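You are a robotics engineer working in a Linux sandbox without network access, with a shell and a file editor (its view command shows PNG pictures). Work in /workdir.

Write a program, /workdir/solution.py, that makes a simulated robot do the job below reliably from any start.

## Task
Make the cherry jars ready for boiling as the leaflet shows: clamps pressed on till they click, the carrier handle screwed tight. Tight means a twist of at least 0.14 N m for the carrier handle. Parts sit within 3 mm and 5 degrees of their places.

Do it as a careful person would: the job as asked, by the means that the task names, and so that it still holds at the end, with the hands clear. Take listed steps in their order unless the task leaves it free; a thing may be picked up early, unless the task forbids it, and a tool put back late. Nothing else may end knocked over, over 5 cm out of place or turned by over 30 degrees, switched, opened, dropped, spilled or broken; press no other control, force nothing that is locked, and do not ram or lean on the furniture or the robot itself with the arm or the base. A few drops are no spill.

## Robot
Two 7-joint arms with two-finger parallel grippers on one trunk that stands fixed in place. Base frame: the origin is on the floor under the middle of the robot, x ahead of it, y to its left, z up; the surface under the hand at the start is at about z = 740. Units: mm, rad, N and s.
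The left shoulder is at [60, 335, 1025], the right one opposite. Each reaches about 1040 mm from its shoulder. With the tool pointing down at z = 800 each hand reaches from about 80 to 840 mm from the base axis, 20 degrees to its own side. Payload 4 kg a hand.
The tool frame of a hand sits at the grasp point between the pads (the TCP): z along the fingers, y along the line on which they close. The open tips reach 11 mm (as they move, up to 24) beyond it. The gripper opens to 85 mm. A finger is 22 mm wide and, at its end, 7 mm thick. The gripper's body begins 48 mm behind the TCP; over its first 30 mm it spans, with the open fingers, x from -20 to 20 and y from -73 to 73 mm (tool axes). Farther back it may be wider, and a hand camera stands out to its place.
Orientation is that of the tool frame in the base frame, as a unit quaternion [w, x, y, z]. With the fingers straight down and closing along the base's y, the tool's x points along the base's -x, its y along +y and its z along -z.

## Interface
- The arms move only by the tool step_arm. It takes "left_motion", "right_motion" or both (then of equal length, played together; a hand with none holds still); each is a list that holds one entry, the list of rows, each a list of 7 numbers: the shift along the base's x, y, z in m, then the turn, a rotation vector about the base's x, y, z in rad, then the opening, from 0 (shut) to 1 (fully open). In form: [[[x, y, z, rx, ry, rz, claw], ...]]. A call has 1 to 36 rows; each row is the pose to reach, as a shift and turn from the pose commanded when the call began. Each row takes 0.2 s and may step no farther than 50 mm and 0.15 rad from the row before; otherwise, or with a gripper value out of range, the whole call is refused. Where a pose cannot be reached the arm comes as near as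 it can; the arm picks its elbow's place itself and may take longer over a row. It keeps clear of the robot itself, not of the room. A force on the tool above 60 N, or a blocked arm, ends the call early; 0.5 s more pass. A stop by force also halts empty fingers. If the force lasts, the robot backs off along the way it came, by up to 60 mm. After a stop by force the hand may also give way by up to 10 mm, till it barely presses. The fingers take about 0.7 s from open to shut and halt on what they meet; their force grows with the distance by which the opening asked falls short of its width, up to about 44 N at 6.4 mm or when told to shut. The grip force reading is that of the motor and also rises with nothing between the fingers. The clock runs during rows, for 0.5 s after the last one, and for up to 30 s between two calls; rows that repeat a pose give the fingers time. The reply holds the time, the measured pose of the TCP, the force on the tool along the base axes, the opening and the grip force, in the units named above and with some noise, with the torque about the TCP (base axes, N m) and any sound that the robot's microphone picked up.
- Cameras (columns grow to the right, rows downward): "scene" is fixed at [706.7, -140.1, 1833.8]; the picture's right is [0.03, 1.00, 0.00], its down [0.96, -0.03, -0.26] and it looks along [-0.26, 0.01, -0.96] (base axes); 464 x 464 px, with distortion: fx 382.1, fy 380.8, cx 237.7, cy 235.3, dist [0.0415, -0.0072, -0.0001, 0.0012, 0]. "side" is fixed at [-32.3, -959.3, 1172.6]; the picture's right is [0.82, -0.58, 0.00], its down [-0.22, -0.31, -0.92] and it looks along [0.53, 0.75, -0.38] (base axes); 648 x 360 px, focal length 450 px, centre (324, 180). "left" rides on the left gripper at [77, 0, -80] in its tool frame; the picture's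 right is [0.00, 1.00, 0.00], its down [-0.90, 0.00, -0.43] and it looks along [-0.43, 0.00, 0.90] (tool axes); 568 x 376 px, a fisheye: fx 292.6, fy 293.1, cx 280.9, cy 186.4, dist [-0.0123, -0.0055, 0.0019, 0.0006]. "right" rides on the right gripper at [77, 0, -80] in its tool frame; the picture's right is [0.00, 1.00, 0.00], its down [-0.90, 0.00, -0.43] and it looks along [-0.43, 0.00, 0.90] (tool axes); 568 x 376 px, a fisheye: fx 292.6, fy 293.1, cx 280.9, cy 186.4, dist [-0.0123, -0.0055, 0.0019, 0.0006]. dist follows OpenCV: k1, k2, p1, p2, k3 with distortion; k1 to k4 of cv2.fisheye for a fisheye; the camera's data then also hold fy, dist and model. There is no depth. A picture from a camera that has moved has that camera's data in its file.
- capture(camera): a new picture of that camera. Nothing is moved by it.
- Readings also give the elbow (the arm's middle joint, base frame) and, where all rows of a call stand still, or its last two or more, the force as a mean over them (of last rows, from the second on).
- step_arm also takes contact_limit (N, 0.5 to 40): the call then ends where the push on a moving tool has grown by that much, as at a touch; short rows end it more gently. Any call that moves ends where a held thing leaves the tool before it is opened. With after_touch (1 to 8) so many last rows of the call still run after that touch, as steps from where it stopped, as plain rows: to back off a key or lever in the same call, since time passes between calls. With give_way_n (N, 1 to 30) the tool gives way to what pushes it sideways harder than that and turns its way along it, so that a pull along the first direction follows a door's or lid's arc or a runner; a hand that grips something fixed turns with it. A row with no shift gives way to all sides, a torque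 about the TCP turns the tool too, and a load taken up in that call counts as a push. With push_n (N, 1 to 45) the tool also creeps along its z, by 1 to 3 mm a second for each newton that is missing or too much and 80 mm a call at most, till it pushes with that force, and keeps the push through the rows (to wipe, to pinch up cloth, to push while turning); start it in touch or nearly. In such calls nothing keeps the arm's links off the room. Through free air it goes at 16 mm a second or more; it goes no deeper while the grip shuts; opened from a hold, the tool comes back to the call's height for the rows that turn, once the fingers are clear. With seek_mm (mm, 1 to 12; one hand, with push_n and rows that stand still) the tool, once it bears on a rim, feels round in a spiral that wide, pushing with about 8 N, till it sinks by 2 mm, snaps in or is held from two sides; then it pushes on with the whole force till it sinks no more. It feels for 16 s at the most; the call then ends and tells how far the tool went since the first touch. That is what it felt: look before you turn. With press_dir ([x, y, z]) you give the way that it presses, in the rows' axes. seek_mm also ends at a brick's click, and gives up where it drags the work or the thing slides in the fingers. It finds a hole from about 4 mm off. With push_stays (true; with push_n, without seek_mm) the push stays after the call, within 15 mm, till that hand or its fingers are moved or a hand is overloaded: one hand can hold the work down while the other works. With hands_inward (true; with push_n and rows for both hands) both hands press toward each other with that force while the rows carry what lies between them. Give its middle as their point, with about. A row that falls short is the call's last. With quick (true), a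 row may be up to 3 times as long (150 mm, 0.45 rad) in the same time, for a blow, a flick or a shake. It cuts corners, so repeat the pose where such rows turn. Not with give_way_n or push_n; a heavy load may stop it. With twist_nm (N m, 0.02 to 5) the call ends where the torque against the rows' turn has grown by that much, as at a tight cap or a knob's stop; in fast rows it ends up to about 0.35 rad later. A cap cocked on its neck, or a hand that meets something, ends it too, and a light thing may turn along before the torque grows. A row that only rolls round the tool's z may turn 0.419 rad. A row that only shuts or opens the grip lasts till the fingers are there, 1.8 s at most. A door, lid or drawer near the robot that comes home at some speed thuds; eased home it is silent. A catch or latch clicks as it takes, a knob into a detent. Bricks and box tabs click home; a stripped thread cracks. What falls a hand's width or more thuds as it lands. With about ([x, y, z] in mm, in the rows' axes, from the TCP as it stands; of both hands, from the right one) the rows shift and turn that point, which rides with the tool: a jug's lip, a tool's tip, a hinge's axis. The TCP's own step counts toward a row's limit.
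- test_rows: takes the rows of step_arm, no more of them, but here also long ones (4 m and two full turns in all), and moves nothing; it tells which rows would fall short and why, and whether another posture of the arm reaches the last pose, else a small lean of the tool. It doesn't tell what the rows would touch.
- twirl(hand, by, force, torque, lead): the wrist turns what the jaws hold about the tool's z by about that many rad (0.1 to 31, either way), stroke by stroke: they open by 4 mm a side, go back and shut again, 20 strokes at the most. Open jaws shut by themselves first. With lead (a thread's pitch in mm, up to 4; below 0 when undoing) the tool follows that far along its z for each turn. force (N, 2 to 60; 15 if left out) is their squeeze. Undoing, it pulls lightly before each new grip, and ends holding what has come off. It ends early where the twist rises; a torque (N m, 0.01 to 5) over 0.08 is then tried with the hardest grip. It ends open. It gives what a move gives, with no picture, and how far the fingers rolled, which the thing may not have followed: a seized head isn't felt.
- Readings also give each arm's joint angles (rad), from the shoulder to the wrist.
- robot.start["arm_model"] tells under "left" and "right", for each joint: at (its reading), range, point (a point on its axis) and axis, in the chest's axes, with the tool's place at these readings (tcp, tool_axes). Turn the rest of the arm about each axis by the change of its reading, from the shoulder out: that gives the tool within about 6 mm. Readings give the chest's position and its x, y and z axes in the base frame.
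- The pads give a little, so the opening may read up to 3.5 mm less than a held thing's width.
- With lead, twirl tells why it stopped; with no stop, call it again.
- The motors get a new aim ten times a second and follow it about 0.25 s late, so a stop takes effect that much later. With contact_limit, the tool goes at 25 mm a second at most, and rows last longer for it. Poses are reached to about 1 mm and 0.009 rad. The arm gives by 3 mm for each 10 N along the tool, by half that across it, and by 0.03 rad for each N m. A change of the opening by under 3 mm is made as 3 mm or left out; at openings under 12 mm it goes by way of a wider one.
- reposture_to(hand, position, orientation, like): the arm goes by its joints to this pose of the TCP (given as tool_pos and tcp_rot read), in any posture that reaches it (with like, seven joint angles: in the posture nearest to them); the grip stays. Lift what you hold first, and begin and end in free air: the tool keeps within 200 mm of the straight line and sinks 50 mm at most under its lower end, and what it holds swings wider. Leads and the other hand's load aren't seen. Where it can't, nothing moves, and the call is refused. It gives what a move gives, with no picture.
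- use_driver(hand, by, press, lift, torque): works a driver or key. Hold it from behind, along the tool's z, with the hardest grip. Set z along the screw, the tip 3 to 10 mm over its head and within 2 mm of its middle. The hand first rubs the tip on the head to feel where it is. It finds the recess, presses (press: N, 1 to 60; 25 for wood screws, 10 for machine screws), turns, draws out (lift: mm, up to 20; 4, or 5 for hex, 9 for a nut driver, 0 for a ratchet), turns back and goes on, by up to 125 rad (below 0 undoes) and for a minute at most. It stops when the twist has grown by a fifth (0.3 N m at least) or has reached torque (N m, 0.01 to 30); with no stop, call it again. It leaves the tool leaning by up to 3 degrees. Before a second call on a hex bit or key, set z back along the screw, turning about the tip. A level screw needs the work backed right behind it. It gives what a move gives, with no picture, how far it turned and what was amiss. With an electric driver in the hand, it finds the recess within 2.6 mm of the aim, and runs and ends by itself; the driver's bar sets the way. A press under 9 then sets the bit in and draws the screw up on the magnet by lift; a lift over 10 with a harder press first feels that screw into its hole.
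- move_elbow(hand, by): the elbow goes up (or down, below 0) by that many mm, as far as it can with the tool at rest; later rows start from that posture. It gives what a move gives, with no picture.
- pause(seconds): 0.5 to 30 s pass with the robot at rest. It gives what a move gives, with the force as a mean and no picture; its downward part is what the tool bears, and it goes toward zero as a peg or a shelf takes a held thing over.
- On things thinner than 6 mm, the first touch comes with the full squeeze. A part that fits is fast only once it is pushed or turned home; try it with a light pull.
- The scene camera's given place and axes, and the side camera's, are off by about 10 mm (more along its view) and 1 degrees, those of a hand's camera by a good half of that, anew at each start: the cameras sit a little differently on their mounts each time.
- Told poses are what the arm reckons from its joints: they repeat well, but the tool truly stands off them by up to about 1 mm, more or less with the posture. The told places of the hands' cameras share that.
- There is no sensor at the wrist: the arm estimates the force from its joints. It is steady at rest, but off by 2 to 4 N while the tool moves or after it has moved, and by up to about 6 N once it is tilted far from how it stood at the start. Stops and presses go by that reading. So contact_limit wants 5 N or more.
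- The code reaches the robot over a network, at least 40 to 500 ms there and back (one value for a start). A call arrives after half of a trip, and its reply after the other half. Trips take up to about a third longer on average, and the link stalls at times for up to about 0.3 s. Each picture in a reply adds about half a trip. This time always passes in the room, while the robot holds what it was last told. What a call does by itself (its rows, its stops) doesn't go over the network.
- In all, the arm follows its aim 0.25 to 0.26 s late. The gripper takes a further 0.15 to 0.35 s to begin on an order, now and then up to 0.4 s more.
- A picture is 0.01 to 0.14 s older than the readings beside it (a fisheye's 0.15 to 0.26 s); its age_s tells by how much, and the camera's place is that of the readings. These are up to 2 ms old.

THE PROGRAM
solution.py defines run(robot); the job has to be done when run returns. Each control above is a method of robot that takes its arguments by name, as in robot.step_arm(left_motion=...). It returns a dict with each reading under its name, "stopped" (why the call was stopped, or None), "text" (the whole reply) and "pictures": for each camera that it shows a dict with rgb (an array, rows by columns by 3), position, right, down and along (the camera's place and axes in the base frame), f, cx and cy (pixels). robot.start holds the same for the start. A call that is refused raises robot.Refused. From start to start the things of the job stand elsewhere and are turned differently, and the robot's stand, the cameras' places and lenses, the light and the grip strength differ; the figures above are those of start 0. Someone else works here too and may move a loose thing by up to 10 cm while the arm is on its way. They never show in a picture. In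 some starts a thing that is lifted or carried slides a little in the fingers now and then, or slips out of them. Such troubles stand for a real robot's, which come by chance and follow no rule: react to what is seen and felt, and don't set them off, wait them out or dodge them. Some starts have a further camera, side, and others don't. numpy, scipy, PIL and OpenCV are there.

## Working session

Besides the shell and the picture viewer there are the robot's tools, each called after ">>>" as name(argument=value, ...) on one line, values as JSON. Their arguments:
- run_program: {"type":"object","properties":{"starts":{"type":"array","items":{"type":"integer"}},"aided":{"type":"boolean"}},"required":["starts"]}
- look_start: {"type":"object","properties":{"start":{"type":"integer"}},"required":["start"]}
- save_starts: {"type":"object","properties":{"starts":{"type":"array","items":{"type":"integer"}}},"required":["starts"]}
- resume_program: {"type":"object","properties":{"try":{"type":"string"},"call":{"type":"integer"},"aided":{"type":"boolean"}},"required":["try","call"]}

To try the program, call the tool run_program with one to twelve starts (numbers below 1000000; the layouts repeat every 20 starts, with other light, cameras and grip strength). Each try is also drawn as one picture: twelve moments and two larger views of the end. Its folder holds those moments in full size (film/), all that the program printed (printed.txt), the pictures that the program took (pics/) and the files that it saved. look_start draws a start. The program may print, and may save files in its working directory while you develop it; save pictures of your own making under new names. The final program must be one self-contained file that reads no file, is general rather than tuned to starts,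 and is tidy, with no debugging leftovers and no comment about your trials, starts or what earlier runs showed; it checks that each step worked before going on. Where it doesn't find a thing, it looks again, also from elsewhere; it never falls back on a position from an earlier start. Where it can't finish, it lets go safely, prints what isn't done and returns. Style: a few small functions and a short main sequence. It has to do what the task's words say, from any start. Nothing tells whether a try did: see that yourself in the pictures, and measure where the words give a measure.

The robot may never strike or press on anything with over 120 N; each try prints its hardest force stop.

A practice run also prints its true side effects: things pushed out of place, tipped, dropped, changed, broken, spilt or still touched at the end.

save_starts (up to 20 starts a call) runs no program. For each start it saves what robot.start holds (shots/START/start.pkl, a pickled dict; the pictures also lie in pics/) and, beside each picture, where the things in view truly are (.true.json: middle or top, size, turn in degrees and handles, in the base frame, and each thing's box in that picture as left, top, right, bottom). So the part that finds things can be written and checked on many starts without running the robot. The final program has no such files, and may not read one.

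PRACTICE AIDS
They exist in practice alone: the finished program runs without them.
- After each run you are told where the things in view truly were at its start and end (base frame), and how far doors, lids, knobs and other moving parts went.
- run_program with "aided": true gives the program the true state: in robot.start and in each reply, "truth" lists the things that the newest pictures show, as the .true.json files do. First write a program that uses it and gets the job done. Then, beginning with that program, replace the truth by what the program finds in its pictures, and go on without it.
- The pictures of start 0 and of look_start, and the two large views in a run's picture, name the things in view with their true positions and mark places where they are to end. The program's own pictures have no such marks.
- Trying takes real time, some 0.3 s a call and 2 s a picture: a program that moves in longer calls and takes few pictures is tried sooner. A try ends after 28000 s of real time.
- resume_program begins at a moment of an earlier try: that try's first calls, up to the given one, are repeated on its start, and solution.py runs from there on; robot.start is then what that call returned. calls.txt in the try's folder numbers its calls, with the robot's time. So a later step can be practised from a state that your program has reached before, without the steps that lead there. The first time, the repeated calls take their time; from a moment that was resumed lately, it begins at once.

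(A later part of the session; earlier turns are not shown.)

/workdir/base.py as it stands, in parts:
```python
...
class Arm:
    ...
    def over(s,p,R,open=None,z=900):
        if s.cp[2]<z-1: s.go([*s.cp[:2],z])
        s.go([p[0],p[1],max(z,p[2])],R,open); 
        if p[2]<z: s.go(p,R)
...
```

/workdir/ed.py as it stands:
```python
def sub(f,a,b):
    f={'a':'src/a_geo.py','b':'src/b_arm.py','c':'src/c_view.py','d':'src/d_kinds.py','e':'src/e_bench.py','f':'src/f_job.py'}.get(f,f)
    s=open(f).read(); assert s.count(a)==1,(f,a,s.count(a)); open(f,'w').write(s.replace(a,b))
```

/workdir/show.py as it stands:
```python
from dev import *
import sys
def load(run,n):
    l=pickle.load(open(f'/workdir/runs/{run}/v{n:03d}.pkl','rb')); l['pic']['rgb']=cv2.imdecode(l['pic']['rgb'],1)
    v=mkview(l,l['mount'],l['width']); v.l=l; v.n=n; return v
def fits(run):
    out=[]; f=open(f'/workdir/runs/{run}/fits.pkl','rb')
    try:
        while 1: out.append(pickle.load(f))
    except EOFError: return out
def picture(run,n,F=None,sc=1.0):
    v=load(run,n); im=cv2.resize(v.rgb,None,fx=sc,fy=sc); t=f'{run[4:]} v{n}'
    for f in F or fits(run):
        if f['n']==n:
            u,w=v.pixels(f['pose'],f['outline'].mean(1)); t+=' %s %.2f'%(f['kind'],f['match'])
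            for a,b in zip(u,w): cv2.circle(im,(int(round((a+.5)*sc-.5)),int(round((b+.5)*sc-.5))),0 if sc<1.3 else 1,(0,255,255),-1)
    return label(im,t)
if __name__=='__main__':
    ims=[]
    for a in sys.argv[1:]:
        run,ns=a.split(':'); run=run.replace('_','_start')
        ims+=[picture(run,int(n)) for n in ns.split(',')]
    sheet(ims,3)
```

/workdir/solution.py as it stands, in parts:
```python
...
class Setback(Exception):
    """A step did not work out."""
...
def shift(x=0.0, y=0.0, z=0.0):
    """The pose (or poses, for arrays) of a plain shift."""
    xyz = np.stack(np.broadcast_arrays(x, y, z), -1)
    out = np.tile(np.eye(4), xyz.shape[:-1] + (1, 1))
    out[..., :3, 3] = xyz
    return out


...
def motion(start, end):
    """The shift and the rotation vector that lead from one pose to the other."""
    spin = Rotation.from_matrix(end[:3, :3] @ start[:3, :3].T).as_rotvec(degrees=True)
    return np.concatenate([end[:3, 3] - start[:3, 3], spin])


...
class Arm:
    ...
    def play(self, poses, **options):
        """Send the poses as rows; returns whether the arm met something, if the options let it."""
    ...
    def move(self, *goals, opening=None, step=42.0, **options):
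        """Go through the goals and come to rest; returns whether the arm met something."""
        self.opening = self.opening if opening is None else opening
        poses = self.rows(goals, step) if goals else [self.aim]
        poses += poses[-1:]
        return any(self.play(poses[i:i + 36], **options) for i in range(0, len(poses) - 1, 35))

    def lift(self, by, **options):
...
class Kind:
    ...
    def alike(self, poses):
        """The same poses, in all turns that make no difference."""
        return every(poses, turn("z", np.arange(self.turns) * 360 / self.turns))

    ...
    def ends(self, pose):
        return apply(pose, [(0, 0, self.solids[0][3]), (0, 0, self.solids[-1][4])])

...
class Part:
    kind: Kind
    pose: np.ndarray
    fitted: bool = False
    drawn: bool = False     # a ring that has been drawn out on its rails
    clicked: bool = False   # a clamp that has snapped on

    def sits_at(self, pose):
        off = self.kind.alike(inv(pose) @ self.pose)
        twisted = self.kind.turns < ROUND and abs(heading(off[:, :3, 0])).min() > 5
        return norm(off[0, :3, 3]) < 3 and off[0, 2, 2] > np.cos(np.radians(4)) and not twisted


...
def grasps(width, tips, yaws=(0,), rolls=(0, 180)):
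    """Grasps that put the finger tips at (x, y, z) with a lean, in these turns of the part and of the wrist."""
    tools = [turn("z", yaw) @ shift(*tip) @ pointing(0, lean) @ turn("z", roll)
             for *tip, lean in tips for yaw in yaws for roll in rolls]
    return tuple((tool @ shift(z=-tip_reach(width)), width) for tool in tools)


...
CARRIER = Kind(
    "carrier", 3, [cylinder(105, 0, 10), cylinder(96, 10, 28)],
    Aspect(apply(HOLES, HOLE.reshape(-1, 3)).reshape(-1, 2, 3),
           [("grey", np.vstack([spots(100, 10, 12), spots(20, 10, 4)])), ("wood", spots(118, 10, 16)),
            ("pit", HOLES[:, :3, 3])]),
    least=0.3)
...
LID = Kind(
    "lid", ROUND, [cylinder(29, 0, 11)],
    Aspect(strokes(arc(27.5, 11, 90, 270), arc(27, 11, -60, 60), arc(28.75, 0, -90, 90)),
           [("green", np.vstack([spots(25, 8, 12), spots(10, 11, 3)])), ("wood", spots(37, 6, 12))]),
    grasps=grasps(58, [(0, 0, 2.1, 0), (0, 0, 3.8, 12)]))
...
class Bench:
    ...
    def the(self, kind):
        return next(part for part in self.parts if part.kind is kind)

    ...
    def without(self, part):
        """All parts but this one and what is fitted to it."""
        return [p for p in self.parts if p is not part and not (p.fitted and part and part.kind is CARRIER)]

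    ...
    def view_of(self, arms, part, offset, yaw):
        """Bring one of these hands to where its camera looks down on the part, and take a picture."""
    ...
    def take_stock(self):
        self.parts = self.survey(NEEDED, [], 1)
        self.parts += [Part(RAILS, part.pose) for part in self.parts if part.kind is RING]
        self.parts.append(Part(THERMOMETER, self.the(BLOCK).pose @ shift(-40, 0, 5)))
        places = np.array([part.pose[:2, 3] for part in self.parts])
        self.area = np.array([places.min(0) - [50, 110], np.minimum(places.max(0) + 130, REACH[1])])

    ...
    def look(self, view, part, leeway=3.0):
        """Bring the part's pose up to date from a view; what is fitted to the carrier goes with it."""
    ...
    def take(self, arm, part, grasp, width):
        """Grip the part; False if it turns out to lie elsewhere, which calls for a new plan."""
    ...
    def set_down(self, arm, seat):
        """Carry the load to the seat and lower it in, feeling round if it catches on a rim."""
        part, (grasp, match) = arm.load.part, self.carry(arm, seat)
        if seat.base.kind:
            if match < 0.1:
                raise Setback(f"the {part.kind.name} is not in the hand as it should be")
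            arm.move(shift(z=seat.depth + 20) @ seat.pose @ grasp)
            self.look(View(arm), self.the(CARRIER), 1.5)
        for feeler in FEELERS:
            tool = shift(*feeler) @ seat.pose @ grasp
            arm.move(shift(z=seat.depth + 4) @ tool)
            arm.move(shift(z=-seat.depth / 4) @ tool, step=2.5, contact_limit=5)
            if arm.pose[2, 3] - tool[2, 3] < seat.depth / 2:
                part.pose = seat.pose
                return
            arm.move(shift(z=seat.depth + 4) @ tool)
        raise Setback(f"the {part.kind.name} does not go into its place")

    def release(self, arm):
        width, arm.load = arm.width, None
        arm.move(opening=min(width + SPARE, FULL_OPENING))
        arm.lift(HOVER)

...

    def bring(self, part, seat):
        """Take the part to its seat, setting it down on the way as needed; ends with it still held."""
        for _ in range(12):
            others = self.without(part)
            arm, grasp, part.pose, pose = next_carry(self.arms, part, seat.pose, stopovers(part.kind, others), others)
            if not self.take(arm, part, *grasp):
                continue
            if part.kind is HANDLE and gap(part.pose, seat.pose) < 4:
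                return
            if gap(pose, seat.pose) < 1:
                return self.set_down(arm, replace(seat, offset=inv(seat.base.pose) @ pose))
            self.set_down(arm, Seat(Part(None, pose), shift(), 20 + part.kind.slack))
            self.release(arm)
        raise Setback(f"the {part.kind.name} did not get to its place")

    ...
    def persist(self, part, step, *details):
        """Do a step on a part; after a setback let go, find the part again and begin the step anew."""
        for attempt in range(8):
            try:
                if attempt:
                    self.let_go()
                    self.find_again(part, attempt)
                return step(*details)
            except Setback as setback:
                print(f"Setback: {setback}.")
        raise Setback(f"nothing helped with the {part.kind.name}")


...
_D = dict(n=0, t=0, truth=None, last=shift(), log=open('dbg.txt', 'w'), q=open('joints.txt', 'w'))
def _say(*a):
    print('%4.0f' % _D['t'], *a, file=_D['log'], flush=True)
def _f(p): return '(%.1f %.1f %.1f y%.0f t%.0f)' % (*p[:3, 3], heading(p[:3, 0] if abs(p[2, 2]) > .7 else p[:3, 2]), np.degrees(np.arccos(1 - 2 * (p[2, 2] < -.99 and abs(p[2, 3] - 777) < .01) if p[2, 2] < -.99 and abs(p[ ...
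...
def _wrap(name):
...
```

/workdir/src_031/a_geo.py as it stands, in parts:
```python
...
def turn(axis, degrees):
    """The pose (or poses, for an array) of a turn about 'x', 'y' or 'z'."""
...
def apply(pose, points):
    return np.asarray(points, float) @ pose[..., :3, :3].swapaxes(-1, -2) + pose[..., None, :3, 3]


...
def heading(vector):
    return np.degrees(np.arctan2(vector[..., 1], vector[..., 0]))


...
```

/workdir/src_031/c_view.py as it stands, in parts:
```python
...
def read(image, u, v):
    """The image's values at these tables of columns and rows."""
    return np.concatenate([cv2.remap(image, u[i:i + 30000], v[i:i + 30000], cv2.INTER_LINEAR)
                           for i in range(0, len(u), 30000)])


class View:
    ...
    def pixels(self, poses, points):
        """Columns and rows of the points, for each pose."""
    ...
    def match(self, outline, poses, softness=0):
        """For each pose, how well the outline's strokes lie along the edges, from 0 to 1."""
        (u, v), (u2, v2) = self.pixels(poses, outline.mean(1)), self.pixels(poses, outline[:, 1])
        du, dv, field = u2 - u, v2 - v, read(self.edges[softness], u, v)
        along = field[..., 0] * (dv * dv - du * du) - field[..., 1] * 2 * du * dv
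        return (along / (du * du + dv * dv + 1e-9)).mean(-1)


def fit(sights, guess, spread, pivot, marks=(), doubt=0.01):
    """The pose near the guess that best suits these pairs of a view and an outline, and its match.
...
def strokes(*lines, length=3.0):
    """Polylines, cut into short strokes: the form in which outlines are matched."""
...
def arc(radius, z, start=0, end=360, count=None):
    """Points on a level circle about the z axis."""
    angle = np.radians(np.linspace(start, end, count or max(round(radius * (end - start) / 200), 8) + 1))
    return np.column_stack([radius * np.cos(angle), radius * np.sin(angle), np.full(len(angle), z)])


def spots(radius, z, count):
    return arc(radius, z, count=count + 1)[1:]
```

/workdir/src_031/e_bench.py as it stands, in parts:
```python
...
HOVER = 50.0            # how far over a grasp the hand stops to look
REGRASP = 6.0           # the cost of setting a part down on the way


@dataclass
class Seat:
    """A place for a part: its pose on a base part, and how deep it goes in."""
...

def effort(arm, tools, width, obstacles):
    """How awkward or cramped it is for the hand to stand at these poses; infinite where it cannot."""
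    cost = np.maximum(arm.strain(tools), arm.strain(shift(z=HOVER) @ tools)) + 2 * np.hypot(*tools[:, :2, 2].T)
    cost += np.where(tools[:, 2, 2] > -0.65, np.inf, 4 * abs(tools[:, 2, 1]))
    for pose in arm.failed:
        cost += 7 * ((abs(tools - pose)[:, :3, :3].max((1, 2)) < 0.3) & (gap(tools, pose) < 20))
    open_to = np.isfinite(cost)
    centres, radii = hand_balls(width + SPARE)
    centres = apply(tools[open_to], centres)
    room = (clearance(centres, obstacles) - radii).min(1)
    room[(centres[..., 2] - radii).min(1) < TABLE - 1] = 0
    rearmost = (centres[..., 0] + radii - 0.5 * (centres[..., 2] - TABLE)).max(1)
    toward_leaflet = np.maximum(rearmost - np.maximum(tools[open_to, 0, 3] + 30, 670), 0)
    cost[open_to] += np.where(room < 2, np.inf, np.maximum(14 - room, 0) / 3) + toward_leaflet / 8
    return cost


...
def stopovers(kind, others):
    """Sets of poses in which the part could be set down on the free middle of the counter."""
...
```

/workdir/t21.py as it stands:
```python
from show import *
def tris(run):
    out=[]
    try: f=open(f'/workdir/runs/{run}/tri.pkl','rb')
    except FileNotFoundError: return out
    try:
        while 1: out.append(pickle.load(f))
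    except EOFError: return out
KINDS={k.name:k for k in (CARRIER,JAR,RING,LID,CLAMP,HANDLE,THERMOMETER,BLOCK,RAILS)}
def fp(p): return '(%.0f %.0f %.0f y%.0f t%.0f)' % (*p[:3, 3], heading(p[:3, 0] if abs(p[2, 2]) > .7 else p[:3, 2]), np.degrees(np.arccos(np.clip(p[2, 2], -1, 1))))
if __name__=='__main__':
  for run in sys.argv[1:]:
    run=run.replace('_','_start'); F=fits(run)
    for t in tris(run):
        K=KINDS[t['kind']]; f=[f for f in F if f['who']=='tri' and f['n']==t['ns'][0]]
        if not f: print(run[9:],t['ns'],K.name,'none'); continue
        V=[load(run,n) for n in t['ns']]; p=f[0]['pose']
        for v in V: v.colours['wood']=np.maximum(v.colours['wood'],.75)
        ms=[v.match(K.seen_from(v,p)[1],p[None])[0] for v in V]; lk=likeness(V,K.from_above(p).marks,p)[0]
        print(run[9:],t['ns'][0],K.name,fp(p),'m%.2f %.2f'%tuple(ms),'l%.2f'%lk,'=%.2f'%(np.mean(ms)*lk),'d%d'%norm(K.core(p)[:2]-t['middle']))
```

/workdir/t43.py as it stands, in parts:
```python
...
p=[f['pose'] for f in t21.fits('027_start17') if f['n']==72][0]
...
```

View /workdir/v/a.png

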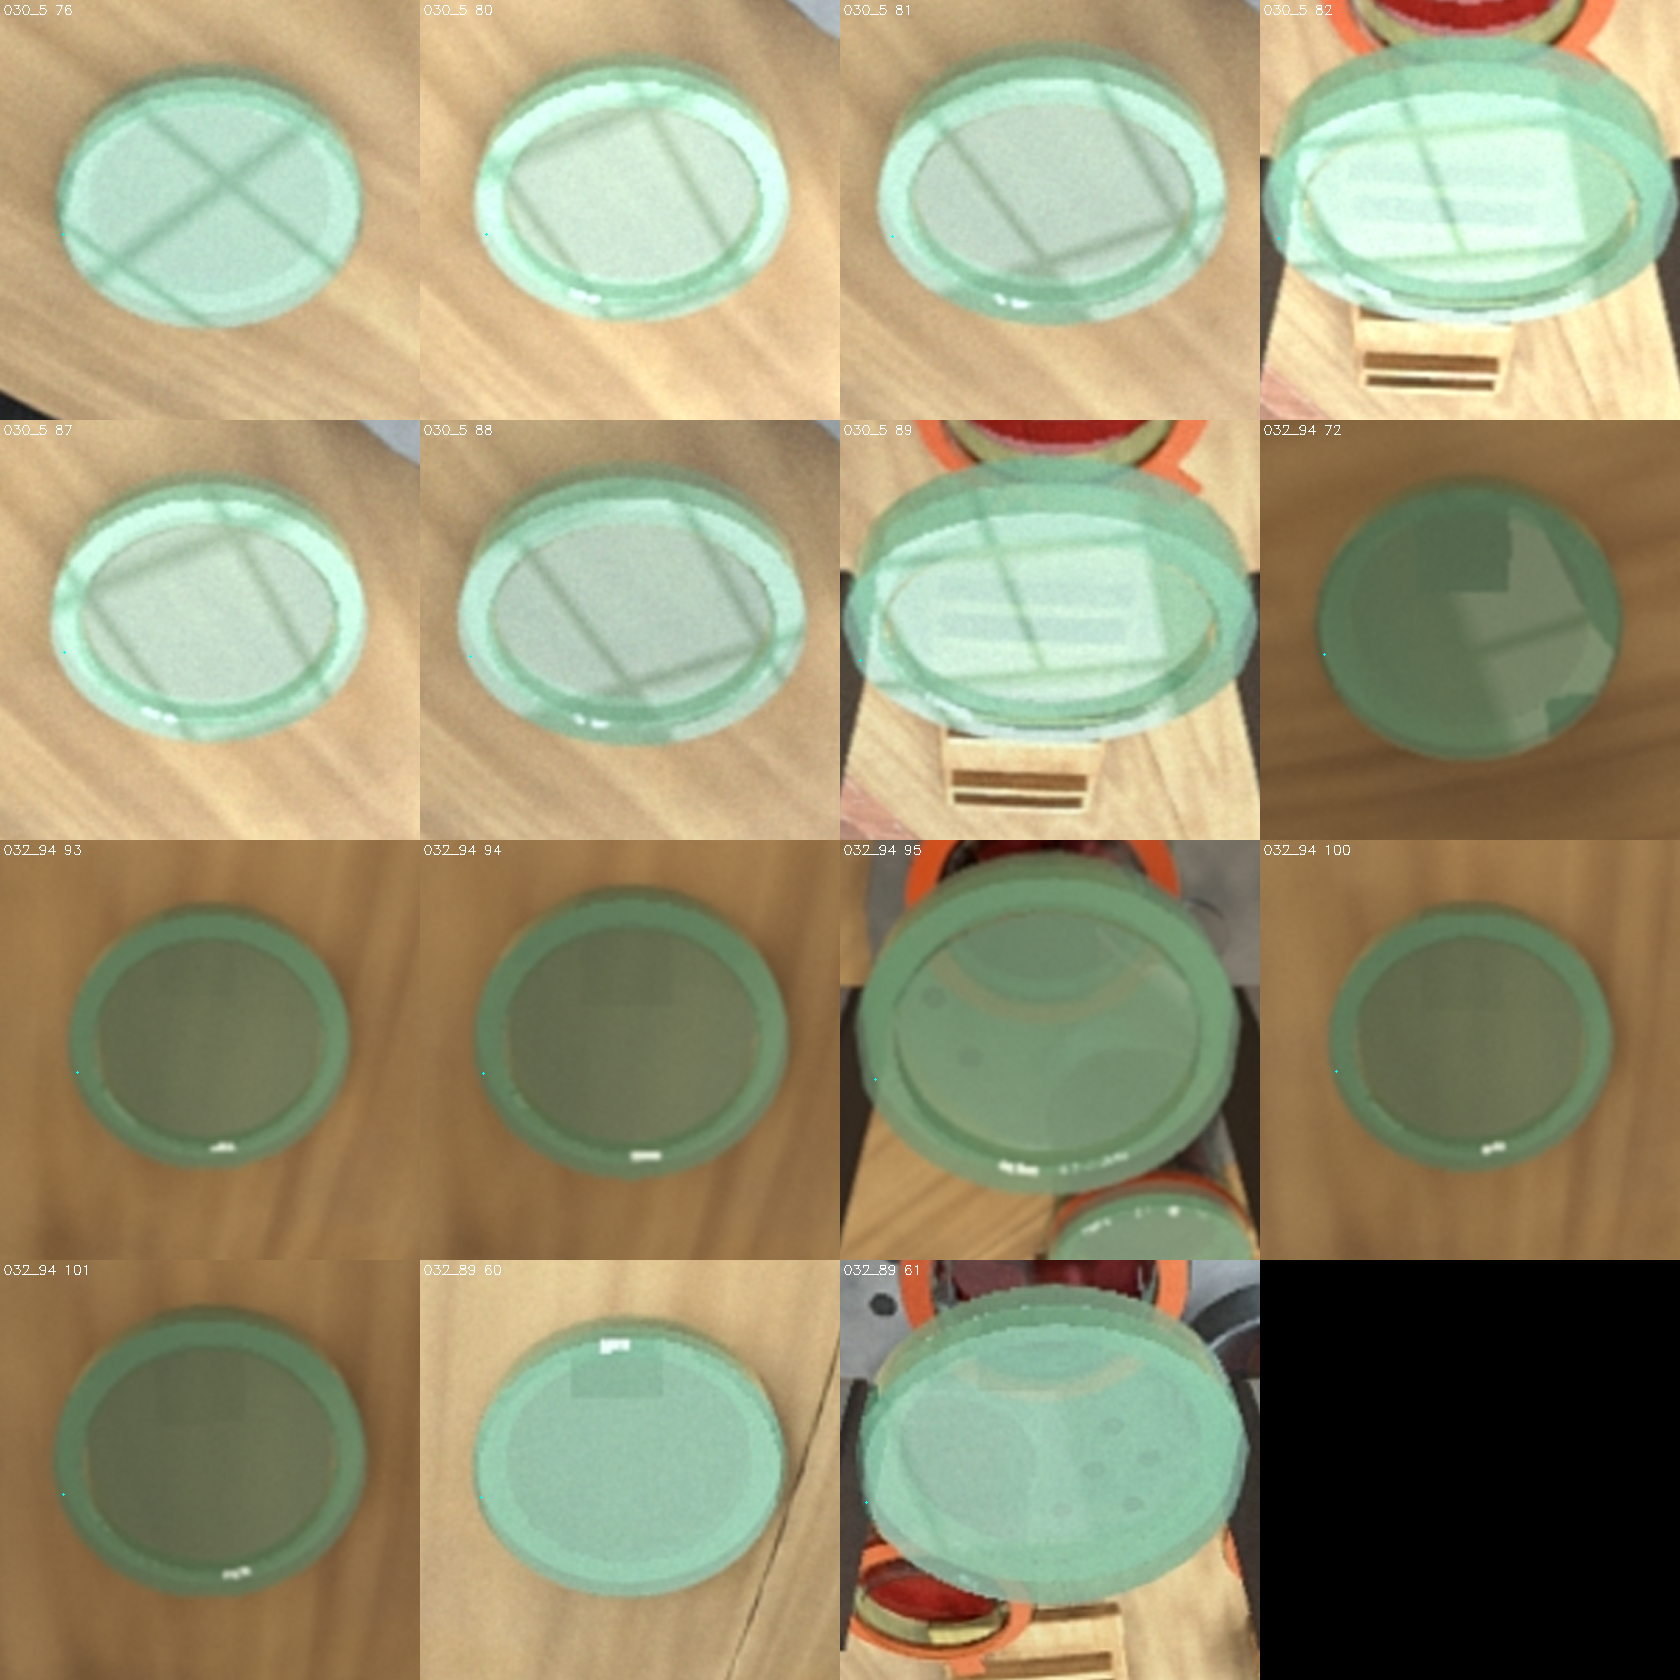

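```bash
cd /workdir; cat > t47.py <<'E'
from t21 import *
from multiprocessing import Pool
cv2.setNumThreads(1)
def one(run):
    out=[]
    for f in fits(run):
        if f['kind']!='lid' or f['who'] not in('look','tri') or f['match']<.35: continue
        v=load(run,f['n']); p=f['pose']; p=p@turn('z',heading(apply(inv(p),[v.eye])[0]))
        up=(run=='030_start5' and f['n']>=78) or (run=='032_start94' and f['n']>=77)
        G=np.array([[[v.match(strokes(arc(r,z,*a)),p[None])[0] for a in ((-90,90),(90,270))] for z in (5,7,9,11)] for r in (21.5,22,22.5,23,23.5,24)])
        O=strokes(arc(23,11)); q,m=fit([(v,O)],p,[1,1,0,0,0,0],p)
        u,w=v.pixels(p,spots(14,8,12)); u2,w2=v.pixels(p,spots(25.5,11,24))
        L=np.log(v.rgb.astype(np.float32)+8); c=L[...,1]-L[...,0]
        a,b=(np.median(read(c,np.float32(x[None]),np.float32(y[None]))) for x,y in ((u,w),(u2,w2)))
        out.append((run,f['n'],f['who'],up,G,m,a,b,p[2,3]))
    return out
if __name__=='__main__':
    runs=[r.split('/')[-1] for r in sorted(glob.glob('/workdir/runs/0[23][0-9]_start*')) if r.split('/')[-1][:3] in('024','025','027','030','031','032')]
    R=sum(Pool(6).map(one,runs),[]); pickle.dump(R,open('/tmp/lid.pkl','wb'))
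    U=[r for r in R if r[3]]; N=[r for r in R if not r[3]]
    print(len(U),len(N)); 
    for i in (0,1): print(np.mean([r[4][...,i] for r in U],0).round(2)); print(np.mean([r[4][...,i] for r in N],0).round(2))
    for w in ('look','tri'):
      for S in (U,N): print(w,np.percentile([r[5] for r in S if r[2]==w],[0,5,50,95,99,100]).round(2),np.percentile([r[7]-r[6] for r in S if r[2]==w],[0,5,50,95,99,100]).round(3))
E
nproc; OMP_NUM_THREADS=1 python t47.py
```

```text
2
42 555
[[0.14 0.13 0.1  0.09]
 [0.16 0.16 0.15 0.13]
 [0.2  0.18 0.18 0.17]
 [0.26 0.21 0.19 0.19]
 [0.31 0.24 0.22 0.2 ]
 [0.38 0.3  0.25 0.24]]
[[0.02 0.01 0.01 0.02]
 [0.06 0.04 0.04 0.05]
 [0.17 0.1  0.08 0.07]
 [0.29 0.18 0.12 0.08]
 [0.28 0.24 0.15 0.09]
 [0.16 0.21 0.17 0.11]]
[[0.3  0.28 0.33 0.35]
 [0.36 0.27 0.36 0.38]
 [0.35 0.3  0.4  0.39]
 [0.32 0.4  0.41 0.38]
 [0.33 0.46 0.41 0.34]
 [0.38 0.46 0.37 0.29]]
[[0.05 0.19 0.2  0.12]
 [0.09 0.26 0.16 0.1 ]
 [0.17 0.26 0.1  0.09]
 [0.26 0.18 0.06 0.11]
 [0.28 0.09 0.04 0.14]
 [0.2  0.04 0.06 0.19]]
look [0.24 0.3  0.5  0.54 0.62 0.64] [0.023 0.024 0.074 0.102 0.12  0.125]
look [0.09 0.13 0.2  0.32 0.38 0.59] [-0.072 -0.022  0.025  0.057  0.097  0.119]
tri [0.24 0.26 0.41 0.54 0.62 0.64] [0.02  0.022 0.073 0.156 0.157 0.157]
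tri [0.05 0.11 0.22 0.4  0.46 0.52] [-0.06  -0.014  0.027  0.095  0.236  0.365]
```

```bash
cd /workdir; cat > t48.py <<'E'
from t21 import *
from multiprocessing import Pool
cv2.setNumThreads(1)
def one(run):
    out=[]
    for f in fits(run):
        if f['kind']!='lid' or f['who'] not in('carry',): continue
        v=load(run,f['n']); p=f['pose']; p=p@turn('z',heading(apply(inv(p),[v.eye])[0]))
        up=(run=='030_start5' and f['n']>=78) or (run=='032_start94' and f['n']>=77)
        ms=[fit([(v,strokes(o))],p,[1.5,.7,1.5,0,0,0],p)[1] for o in (arc(23,11),arc(23,11,60,300),arc(23,11,90,270))]
        out.append((run,f['n'],up,ms))
    return out
if __name__=='__main__':
    runs=[r.split('/')[-1] for r in sorted(glob.glob('/workdir/runs/0[23][0-9]_start*')) if r.split('/')[-1][:3] in('024','025','027','030','031','032')]
    R=sum(Pool(2).map(one,runs),[])
    for u in (True,False):
        M=np.array([r[3] for r in R if r[2]==u]); print(u,len(M)); print(np.percentile(M,[0,5,50,95,99,100],axis=0).T.round(2))
    print([(r[0],r[1],np.round(r[3],2)) for r in sorted([r for r in R if not r[2]],key=lambda r:-r[3][0])[:6]])
E
OMP_NUM_THREADS=1 python t48.py
```

```text
True 18
[[0.32 0.32 0.67 0.69 0.71 0.71]
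 [0.43 0.44 0.57 0.66 0.66 0.66]
 [0.45 0.52 0.7  0.76 0.76 0.76]]
False 223
[[0.02 0.21 0.3  0.39 0.45 0.55]
 [0.21 0.33 0.43 0.52 0.54 0.6 ]
 [0.27 0.38 0.51 0.58 0.6  0.76]]
[('027_start10', 137, array([0.55, 0.6 , 0.76], dtype=float32)), ('031_start65', 50, array([0.46, 0.41, 0.52], dtype=float32)), ('024_start49', 58, array([0.46, 0.38, 0.45], dtype=float32)), ('032_start86', 60, array([0.43, 0.45, 0.62], dtype=float32)), ('027_start7', 93, array([0.42, 0.43, 0.51], dtype=float32)), ('030_start0', 93, array([0.41, 0.4 , 0.52], dtype=float32))]
```

```bash
cd /workdir; cp -r src src_032; python - <<'E'
from ed import sub
sub('b','''        return any(self.play(poses[i:i + 36], **options) for i in range(0, len(poses) - 1, 35))
''','''        met = any(self.play(poses[i:i + 36], **options) for i in range(0, len(poses) - 1, 35))
        if norm(motion(self.aim, self.pose)[:3]) > 2.5:
            self.aim = self.pose
        return met
''')
sub('d','''    clicked: bool = False   # a clamp that has snapped on
''','''    clicked: bool = False   # a clamp that has snapped on
    refusals: int = 0       # how often it would not go into its place
''')
sub('e','''REGRASP = 6.0           # the cost of setting a part down on the way
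''','''REGRASP = 6.0           # the cost of setting a part down on the way
SLANTED = grasps(58, [(7.8, 0, 9.3, 45)], rolls=[0])[0]         # the grasp for turning a lid over
TIPPING = shift(-29) @ turn("y", 110) @ shift(-29, 0, -11)      # that lid on edge, about to tip into this frame
''')
sub('e','''def effort(arm, tools, width, obstacles):''','''def effort(arm, tools, width, obstacles, most_lean=49.5):''')
sub('e','''np.where(tools[:, 2, 2] > -0.65, np.inf,''','''np.where(tools[:, 2, 2] > -np.cos(np.radians(most_lean)), np.inf,''')
open('src/e_bench.py','a').write('''

def easiest_tipping(arms, lid, others):
    """The arm, the lid's turn and the free place with which it is easiest to turn the lid over."""
    (grasp, width), starts, ends = SLANTED, LID.alike(lid.pose), LID.alike(stopovers(LID, others)[0])
    taking = np.array([effort(arm, starts @ grasp, width, others) for arm in arms])
    tipping = np.array([effort(arm, ends @ TIPPING @ grasp, width, others, 70) for arm in arms])
    costs = taking.min(1) + tipping.min(1)
    if np.isinf(costs).all():
        raise Setback("there is no way to turn the lid over")
    best = costs.argmin()
    return arms[best], starts[taking[best].argmin()], ends[tipping[best].argmin()]
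''')
sub('f','''        raise Setback(f"the {part.kind.name} does not go into its place")
''','''        part.refusals += 1
        raise Setback(f"the {part.kind.name} does not go into its place")
''')
sub('f','''    def bring(self, part, seat):
        """Take the part to its seat, setting it down on the way as needed; ends with it still held."""
        for _ in range(12):
''','''    def turn_over(self, lid):
        """Take a lid that lies on its back, stand it on edge and let it tip onto its rim."""
        arm, lid.pose, place = easiest_tipping(self.arms, lid, self.without(lid))
        if self.take(arm, lid, *SLANTED):
            self.set_down(arm, Seat(Part(None, place), TIPPING, 20))
            self.release(arm)
            lid.pose, lid.refusals = place, 1

    def bring(self, part, seat):
        """Take the part to its seat, setting it down on the way as needed; ends with it still held."""
        for _ in range(12):
            if part.kind is LID and part.refusals > 1:
                self.turn_over(part)
                continue
''')
sub('f','for attempt in range(8):','for attempt in range(10):')
E
cat > x_flip.py <<'E'

_wrap('turn_over')
def do_job(bench):
    bench.take_stock()
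    carrier = bench.the(CARRIER)
    bench.persist(carrier, bench.calibrate)
    for lid in [p for p in bench.parts if p.kind is LID][:2]:
        for k in range(2):
            lid.refusals = 2
            def step():
                for _ in range(4):
                    if lid.refusals > 1: bench.turn_over(lid)
            bench.persist(lid, step)
            bench.look(bench.view_of(bench.arms, lid, (0, 0, -110), 90), lid)
            _say('FLIPPED', _D['n'], _f(lid.pose))
E
./build.sh; cat x_flip.py >> solution.py; cat t43.py | head -30
```

```text
1315 solution.py
from t10 import *
from t21 import tris,fp
K={k.name:k for k in (CARRIER,JAR,RING,LID,CLAMP,HANDLE,THERMOMETER,BLOCK,RAILS)}
import t21
def case(run,n,pose,seat,rails=None,tries=3):
    t=[t for t in tris(run) if t['ns'][0]==n][0]; O=[Part(K[k],q,f) for k,q,f in t['known']]
    if rails is not None: min((p for p in O if p.kind is RAILS),key=lambda p:gap(p.pose,rails)).pose=rails
    rb=types.SimpleNamespace(start=lib0.st(0)); arms=[Arm(rb,'right'),Arm(rb,'left')]
    for i in range(tries):
        arm,(g,w),a,b=next_carry(arms,Part(RING,pose),seat,stopovers(RING,O),O)
        print(run,arm.side,w,(g@shift(z=tip_reach(w)))[:3,3].round(),g[:3,2].round(2),fp(b)); arm.failed.append(a@g)
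case('027_start10',49,shift(521.8,-577.3,762)@turn('z',168),shift(587.7,-322,826)@turn('z',-66),shift(522.4,-590.3,762)@turn('z',180))
case('027_start10',49,shift(522.4,-590.3,762)@turn('z',180),shift(587.7,-322,826)@turn('z',-66),shift(522.4,-590.3,762)@turn('z',180),1)
case('027_start10',49,shift(509.4,-590.3,762)@turn('z',180),shift(587.7,-322,826)@turn('z',-66),shift(522.4,-590.3,762)@turn('z',180),1)
p=[f['pose'] for f in t21.fits('027_start17') if f['n']==72][0]
case('027_start17',69,p,shift(413,-296,826)@turn('z',-72),None,4)
```

>>> run_program(starts=[14,5])

```text
start 14: the program ran to its end; ended at 282 s after 176 calls; force stops 0; side effects: none; picture: runs/033_start14/film.png
truly, at the start (base frame, mm): jar carrier middle [540.0, -170.0, 754.0], turned -90.0 degrees; cherry jar middle [570.0, -14.0, 781.0], turned -170.0 degrees; rubber ring middle [440.0, -422.0, 763.0], turned -79.0 degrees; glass lid middle [575.0, 336.0, 745.0], turned 83.0 degrees; cherry jar middle [585.0, 92.0, 781.0], turned 174.0 degrees; rubber ring middle [456.0, -510.0, 763.0], turned -79.0 degrees; glass lid middle [694.0, 214.0, 745.0], turned -80.0 degrees; cherry jar middle [445.0, 47.0, 781.0], turned -126.0 degrees; rubber ring middle [473.0, -599.0, 763.0], turned -79.0 degrees; glass lid middle [364.0, 166.0, 745.0], turned 164.0 degrees; thermometer middle [754.0, -356.0, 798.0], turned -95.0 degrees; spring clamp middle [328.0, -49.0, 747.0], turned -61.0 degrees; spring clamp middle [500.0, 164.0, 747.0], turned -60.0 degrees; spring clamp middle [427.0, -37.0, 747.0], turned 2.0 degrees; carrier handle middle [577.0, -342.0, 754.0], turned -116.0 degrees; holder block middle [757.0, -316.0, 757.0], turned -95.0 degrees
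truly, at the end (base frame, mm): jar carrier middle [540.0, -170.0, 754.0], turned -90.0 degrees; cherry jar middle [570.0, -14.0, 781.0], turned -170.0 degrees; rubber ring middle [440.0, -422.0, 763.0], turned -79.0 degrees; glass lid middle [393.0, -302.0, 745.0], turned -53.0 degrees; cherry jar middle [585.0, 92.0, 781.0], turned 174.0 degrees; rubber ring middle [456.0, -510.0, 763.0], turned -79.0 degrees; glass lid middle [694.0, 214.0, 745.0], turned -80.0 degrees; cherry jar middle [445.0, 47.0, 781.0], turned -126.0 degrees; rubber ring middle [473.0, -599.0, 763.0], turned -79.0 degrees; glass lid middle [587.0, -451.0, 745.0], turned 1.0 degrees; thermometer middle [754.0, -356.0, 798.0], turned -95.0 degrees; spring clamp middle [328.0, -49.0, 747.0], turned -61.0 degrees; spring clamp middle [500.0, 164.0, 747.0], turned -60.0 degrees; spring clamp middle [427.0, -37.0, 747.0], turned 2.0 degrees; carrier handle middle [577.0, -342.0, 754.0], turned -116.0 degrees; ring board middle [461.0, -509.0, 751.0], turned -79.0 degrees
The jars are ready for boiling.

start 5: the program ran to its end; ended at 312 s after 193 calls; force stops 0; side effects: none; picture: runs/033_start5/film.png
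truly, at the start (base frame, mm): jar carrier middle [490.0, -220.0, 754.0], turned -90.0 degrees; cherry jar middle [504.0, -40.0, 781.0], turned 117.0 degrees; rubber ring middle [402.0, -437.0, 763.0], turned -109.0 degrees; glass lid middle [324.0, -288.0, 745.0], turned 179.0 degrees; cherry jar middle [608.0, 256.0, 781.0], turned -83.0 degrees; rubber ring middle [373.0, -522.0, 763.0], turned -109.0 degrees; glass lid middle [319.0, -118.0, 745.0], turned 10.0 degrees; cherry jar middle [635.0, -27.0, 781.0], turned -103.0 degrees; rubber ring middle [344.0, -607.0, 763.0], turned -109.0 degrees; glass lid middle [352.0, 31.0, 745.0], turned -151.0 degrees; thermometer middle [570.0, -490.0, 798.0], turned -116.0 degrees; spring clamp middle [354.0, 130.0, 747.0], turned 108.0 degrees; spring clamp middle [563.0, 137.0, 747.0], turned 111.0 degrees; spring clamp middle [464.0, 242.0, 747.0], turned 152.0 degrees; carrier handle middle [652.0, -172.0, 754.0], turned -131.0 degrees; holder block middle [588.0, -454.0, 757.0], turned -116.0 degrees
truly, at the end (base frame, mm): jar carrier middle [490.0, -220.0, 754.0], turned -90.0 degrees; cherry jar middle [504.0, -40.0, 781.0], turned 117.0 degrees; rubber ring middle [402.0, -437.0, 763.0], turned -109.0 degrees; glass lid middle [324.0, -288.0, 745.0], turned 179.0 degrees; cherry jar middle [608.0, 256.0, 781.0], turned -83.0 degrees; rubber ring middle [373.0, -522.0, 763.0], turned -109.0 degrees; glass lid middle [370.0, -72.0, 745.0], turned 178.0 degrees; cherry jar middle [635.0, -27.0, 781.0], turned -103.0 degrees; rubber ring middle [344.0, -607.0, 763.0], turned -109.0 degrees; glass lid middle [402.0, 43.0, 745.0], turned -16.0 degrees; thermometer middle [570.0, -490.0, 798.0], turned -116.0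 degrees; spring clamp middle [428.0, 129.0, 747.0], turned 104.0 degrees; spring clamp middle [563.0, 137.0, 747.0], turned 111.0 degrees; spring clamp middle [464.0, 242.0, 747.0], turned 152.0 degrees; carrier handle middle [652.0, -172.0, 754.0], turned -131.0 degrees; ring board middle [378.0, -524.0, 751.0], turned -109.0 degrees
The jars are ready for boiling.
```

```bash
cd /workdir; for s in 14 5; do grep -A200 -m1 turn_over runs/033_start$s/dbg.txt | grep -v unwo | cut -c1-140; done; python show.py 033_14:$(grep FLIPPED runs/033_start14/dbg.txt | awk '{print $3}' | paste -sd,) 033_5:$(grep FLIPPED runs/033_start5/dbg.txt | awk '{print $3}' | paste -sd,),15
```

```text
  73 turn_over lid(367.0 167.1 740.0 y12 t0)
  73 take left lid(367.0 167.1 740.0 y72 t0)  
  88   v15 look lid (363.9 164.6 740.0 y72 t0) m0.68 d [-3.1 -2.5  0. ] [0. 0. 0.]
  89   v16 look lid (363.6 164.5 740.0 y72 t0) m0.69 d [-0.3 -0.1  0. ] [0. 0. 0.]
  93   -> True (361.5 159.4 763.1 y-108 t45) w58.0
  93 set_down left seat(382.3 -338.4 771.0 y75 t70)
 104   v17 carry lid (382.8 -338.8 883.0 y75 t70) m0.64 d [0.  0.2 0.6] [ 0.2 -0.  -0.1]
 109    ! left (388.9 -315.3 768.4 y-105 t65) w58.0 [1. 0. 4.] row 13 (left hand): touch
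 109   -> None (388.9 -315.3 768.4 y-105 t65) w58.0
 112    unwind left [ 26.  69. -31.  83. -79.  33. 143.]
 126   v18 look lid (392.1 -308.7 740.0 y75 t0) m0.67 d [2.2 1.3 0. ] [ 0.  0. -0.]
 126 FLIPPED 18 (392.1 -308.7 740.0 y75 t0)
 126 turn_over lid(392.1 -308.7 740.0 y75 t0)
 126 take right lid(392.1 -308.7 740.0 y75 t0)  
 130   v19 look lid (392.0 -308.4 740.0 y75 t0) m0.59 d [-0.1  0.3  0. ] [ 0.  0. -0.]
 131   v20 look lid (392.6 -309.3 740.0 y75 t0) m0.56 d [ 0.7 -0.8  0. ] [ 0.  0. -0.]
 136   -> True (390.7 -315.5 762.9 y-105 t45) w58.0
 136 set_down right seat(587.9 -420.6 771.0 y-90 t70)
 146   v21 carry lid (587.6 -418.4 836.8 y-90 t70) m0.58 d [-1.8 -0.5  3. ] [-0.  -0.4 -0.1]
 150   -> None (588.7 -445.8 767.8 y90 t65) w58.0
 166   v22 look lid (588.2 -451.6 740.0 y-90 t0) m0.66 d [ 0.3 -1.6  0. ] [0. 0. 0.]
 166 FLIPPED 22 (588.2 -451.6 740.0 y-90 t0)
 166 turn_over lid(579.6 335.4 740.0 y0 t0)
 166 take left lid(579.6 335.4 740.0 y45 t0)  
 180   v23 look lid (574.9 333.7 740.0 y45 t0) m0.65 d [-4.7 -1.7  0. ] [0. 0. 0.]
 181   v24 look lid (575.4 333.7 740.0 y45 t0) m0.64 d [ 0.5 -0.   0. ] [0. 0. 0.]
 186   -> True (571.6 329.5 763.4 y-135 t45) w57.5
 186 set_down left seat(382.3 -338.4 771.0 y75 t70)
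 197   v25 carry lid (381.8 -339.3 882.7 y75 t70) m0.64 d [0.  0.2 1.2] [ 0.2 -0.3  0.1]
 202    ! left (389.1 -314.9 768.4 y-105 t66) w57.5 [0. 1. 4.] row 13 (left hand): touch
 202   -> None (389.1 -314.9 768.4 y-105 t66) w57.5
 205    unwind left [ 20.  74. -44.  82. -65.  24. 137.]
 219   v26 look lid (390.4 -308.7 740.0 y75 t0) m0.67 d [0.5 1.3 0. ] [ 0.  0. -0.]
 219 FLIPPED 26 (390.4 -308.7 740.0 y75 t0)
 219 turn_over lid(390.4 -308.7 740.0 y75 t0)
 219 take left lid(390.4 -308.7 740.0 y-90 t0)  
 237   v27 look lid (388.9 -313.4 740.0 y-90 t0) m0.47 d [-1.6 -4.8  0. ] [0. 0. 0.]
 238   v28 look lid (387.4 -314.2 740.0 y-90 t0) m0.34 d [-1.4 -0.8  0. ] [0. 0. 0.]
 238   v28 look lid (387.5 -311.2 740.0 y-93 t0) m0.34 d [0.1 0.2 0. ] [ 0.  0. -0.]
 243   -> True (387.3 -308.2 762.8 y90 t45) w57.3
 243 set_down left seat(382.3 -338.4 771.0 y75 t70)
 257    short left (388.4 -315.7 837.9 y-105 t65) (388.9 -315.8 837.2 y-105 t65) ang0 [ 32.  64. -20.  83.  94. -40. -39.] [555. -98.  54.  
 257   v29 carry lid (383.1 -338.8 838.9 y75 t70) m0.66 d [-0.4 -0.5  0.4] [-0.1 -0.3 -0.2]
 259    short left (388.0 -315.4 793.2 y-105 t65) (388.7 -315.0 793.1 y-105 t65) ang0 [ 32.  69. -20.  81.  92. -40. -33.] [ 560. -101.   54
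 262    ! left (388.2 -315.8 767.2 y-105 t65) w57.3 [-0.  2.  4.] row 13 (left hand): touch
 262    short left (388.0 -315.4 764.2 y-105 t65) (388.2 -315.8 767.2 y-105 t65) ang0 [ 32.  72. -21.  80.  91. -41. -30.] [ 566. -102.   55
 262   -> None (388.2 -315.8 767.2 y-105 t65) w57.3
 263    short left (388.2 -315.8 767.1 y-105 t65) (388.2 -315.8 767.1 y-105 t65) ang0 [ 32.  72. -21.  80.  91. -41. -30.] [ 567. -102.   55
 264    short left (388.2 -315.8 817.2 y-105 t65) (388.2 -315.2 817.2 y-105 t65) ang0 [ 32.  66. -20.  83.  93. -41. -35.] [558. -99.  54.  
 264    unwind left [ 32.  66. -20.  83.  93. -41. -35.]
 266    short left (388.2 -315.6 948.0 y-105 t65) (388.3 -315.3 947.8 y-105 t65) ang0 [ 33.  52. -18.  83. 101. -43. -54.] [554. -89.  53.  
 282   v30 look lid (393.8 -302.0 740.0 y75 t0) m0.62 d [3.9 8.  0. ] [ 0.  0. -0.]
 282 FLIPPED 30 (393.8 -302.0 740.0 y75 t0)
 282 cpu 19.628880266
  86 turn_over lid(353.5 29.9 740.0 y0 t0)
  86 take left lid(353.5 29.9 740.0 y120 t0)  
 104   v15 look lid (351.8 30.3 740.0 y120 t0) m0.60 d [-1.6  0.4  0. ] [0. 0. 0.]
 106   v16 look lid (351.8 30.6 740.0 y120 t0) m0.63 d [0.  0.3 0. ] [0. 0. 0.]
 111   -> True (354.7 25.7 762.6 y-60 t45) w58.0
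 111 set_down left seat(407.0 68.4 771.0 y-105 t70)
 126   v17 carry lid (407.3 68.9 882.5 y-105 t70) m0.61 d [-0.7 -0.   1. ] [ 0.2  0.1 -0. ]
 132    ! left (400.4 45.1 768.7 y75 t66) w58.0 [-0. -1.  0.] row 13 (left hand): touch
 132   -> None (400.4 45.1 768.7 y75 t66) w58.0
 150   v18 look lid (402.1 40.2 740.0 y-105 t0) m0.59 d [2.7 0.2 0. ] [ 0.  0. -0.]
 150 FLIPPED 18 (402.1 40.2 740.0 y-105 t0)
 150 turn_over lid(402.1 40.2 740.0 y-105 t0)
 150 take left lid(402.1 40.2 740.0 y-105 t0)  
 162   v19 look lid (401.6 40.9 740.0 y-105 t0) m0.34 d [-0.5  0.7  0. ] [ 0.  0. -0.]
 162   v19 look lid (402.6 37.6 740.0 y-105 t0) m0.41 d [ 0. -0.  0.] [ 0.  0. -0.]
 163   v20 look lid (402.2 38.0 740.0 y-105 t0) m0.41 d [-0.4  0.4  0. ] [ 0.  0. -0.]
 169   -> True (403.6 44.2 763.0 y75 t45) w57.6
 169 set_down left seat(407.0 68.4 771.0 y-105 t70)
 179   v21 carry lid (408.5 70.7 879.2 y-105 t70) m0.61 d [-2.3  0.3  4.2] [ 0.2 -0.2 -0.4]
 185   -> None (400.1 43.3 768.4 y75 t65) w57.6
 204   v22 look lid (402.0 42.3 740.0 y-105 t0) m0.57 d [2.6 2.3 0. ] [ 0.  0. -0.]
 204 FLIPPED 22 (402.0 42.3 740.0 y-105 t0)
 204 turn_over lid(321.4 -119.7 740.0 y0 t0)
 204 take left lid(321.4 -119.7 740.0 y-105 t0)  
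 215   v23 look lid (320.1 -117.2 740.0 y-105 t0) m0.62 d [-1.4  2.6  0. ] [ 0.  0. -0.]
 217   v24 look lid (319.8 -117.4 740.0 y-105 t0) m0.65 d [-0.2 -0.3  0. ] [ 0.  0. -0.]
 222   -> True (321.7 -112.4 763.0 y75 t45) w58.0
 222 set_down left seat(382.2 -39.5 771.0 y-120 t70)
 234   v25 carry lid (382.2 -38.8 881.3 y-120 t73) m0.58 d [-0.8  0.1  1.4] [-0.3  0.2  0. ]
 240    ! left (370.0 -60.7 768.6 y60 t65) w58.0 [-1.  1. -0.] row 13 (left hand): touch
 240   -> None (370.0 -60.7 768.6 y60 t65) w58.0
 257   v26 look lid (367.2 -62.4 740.0 y-120 t0) m0.60 d [-0.3  2.6  0. ] [0. 0. 0.]
 257 FLIPPED 26 (367.2 -62.4 740.0 y-120 t0)
 257 turn_over lid(367.2 -62.4 740.0 y-120 t0)
 257 take left lid(367.2 -62.4 740.0 y60 t0)  
 265   v27 look lid (367.2 -62.8 740.0 y60 t0) m0.56 d [ 0.  -0.4  0. ] [0. 0. 0.]
 266   v28 look lid (367.6 -61.4 740.0 y60 t0) m0.54 d [0.4 1.4 0. ] [0. 0. 0.]
 272   -> True (364.7 -66.1 763.4 y-120 t45) w58.0
 272 set_down left seat(382.2 -39.5 771.0 y-120 t70)
 287   v29 carry lid (384.8 -36.9 879.1 y-120 t73) m0.63 d [-1.4  0.4  4.6] [ 0.1 -0.1  0.2]
 293   -> None (368.7 -63.1 767.3 y60 t65) w58.0
 311   v30 look lid (370.3 -72.4 740.0 y-120 t0) m0.61 d [ 2.8 -7.4  0. ] [0. 0. 0.]
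 311 FLIPPED 30 (370.3 -72.4 740.0 y-120 t0)
 311 cpu 18.211566748
```

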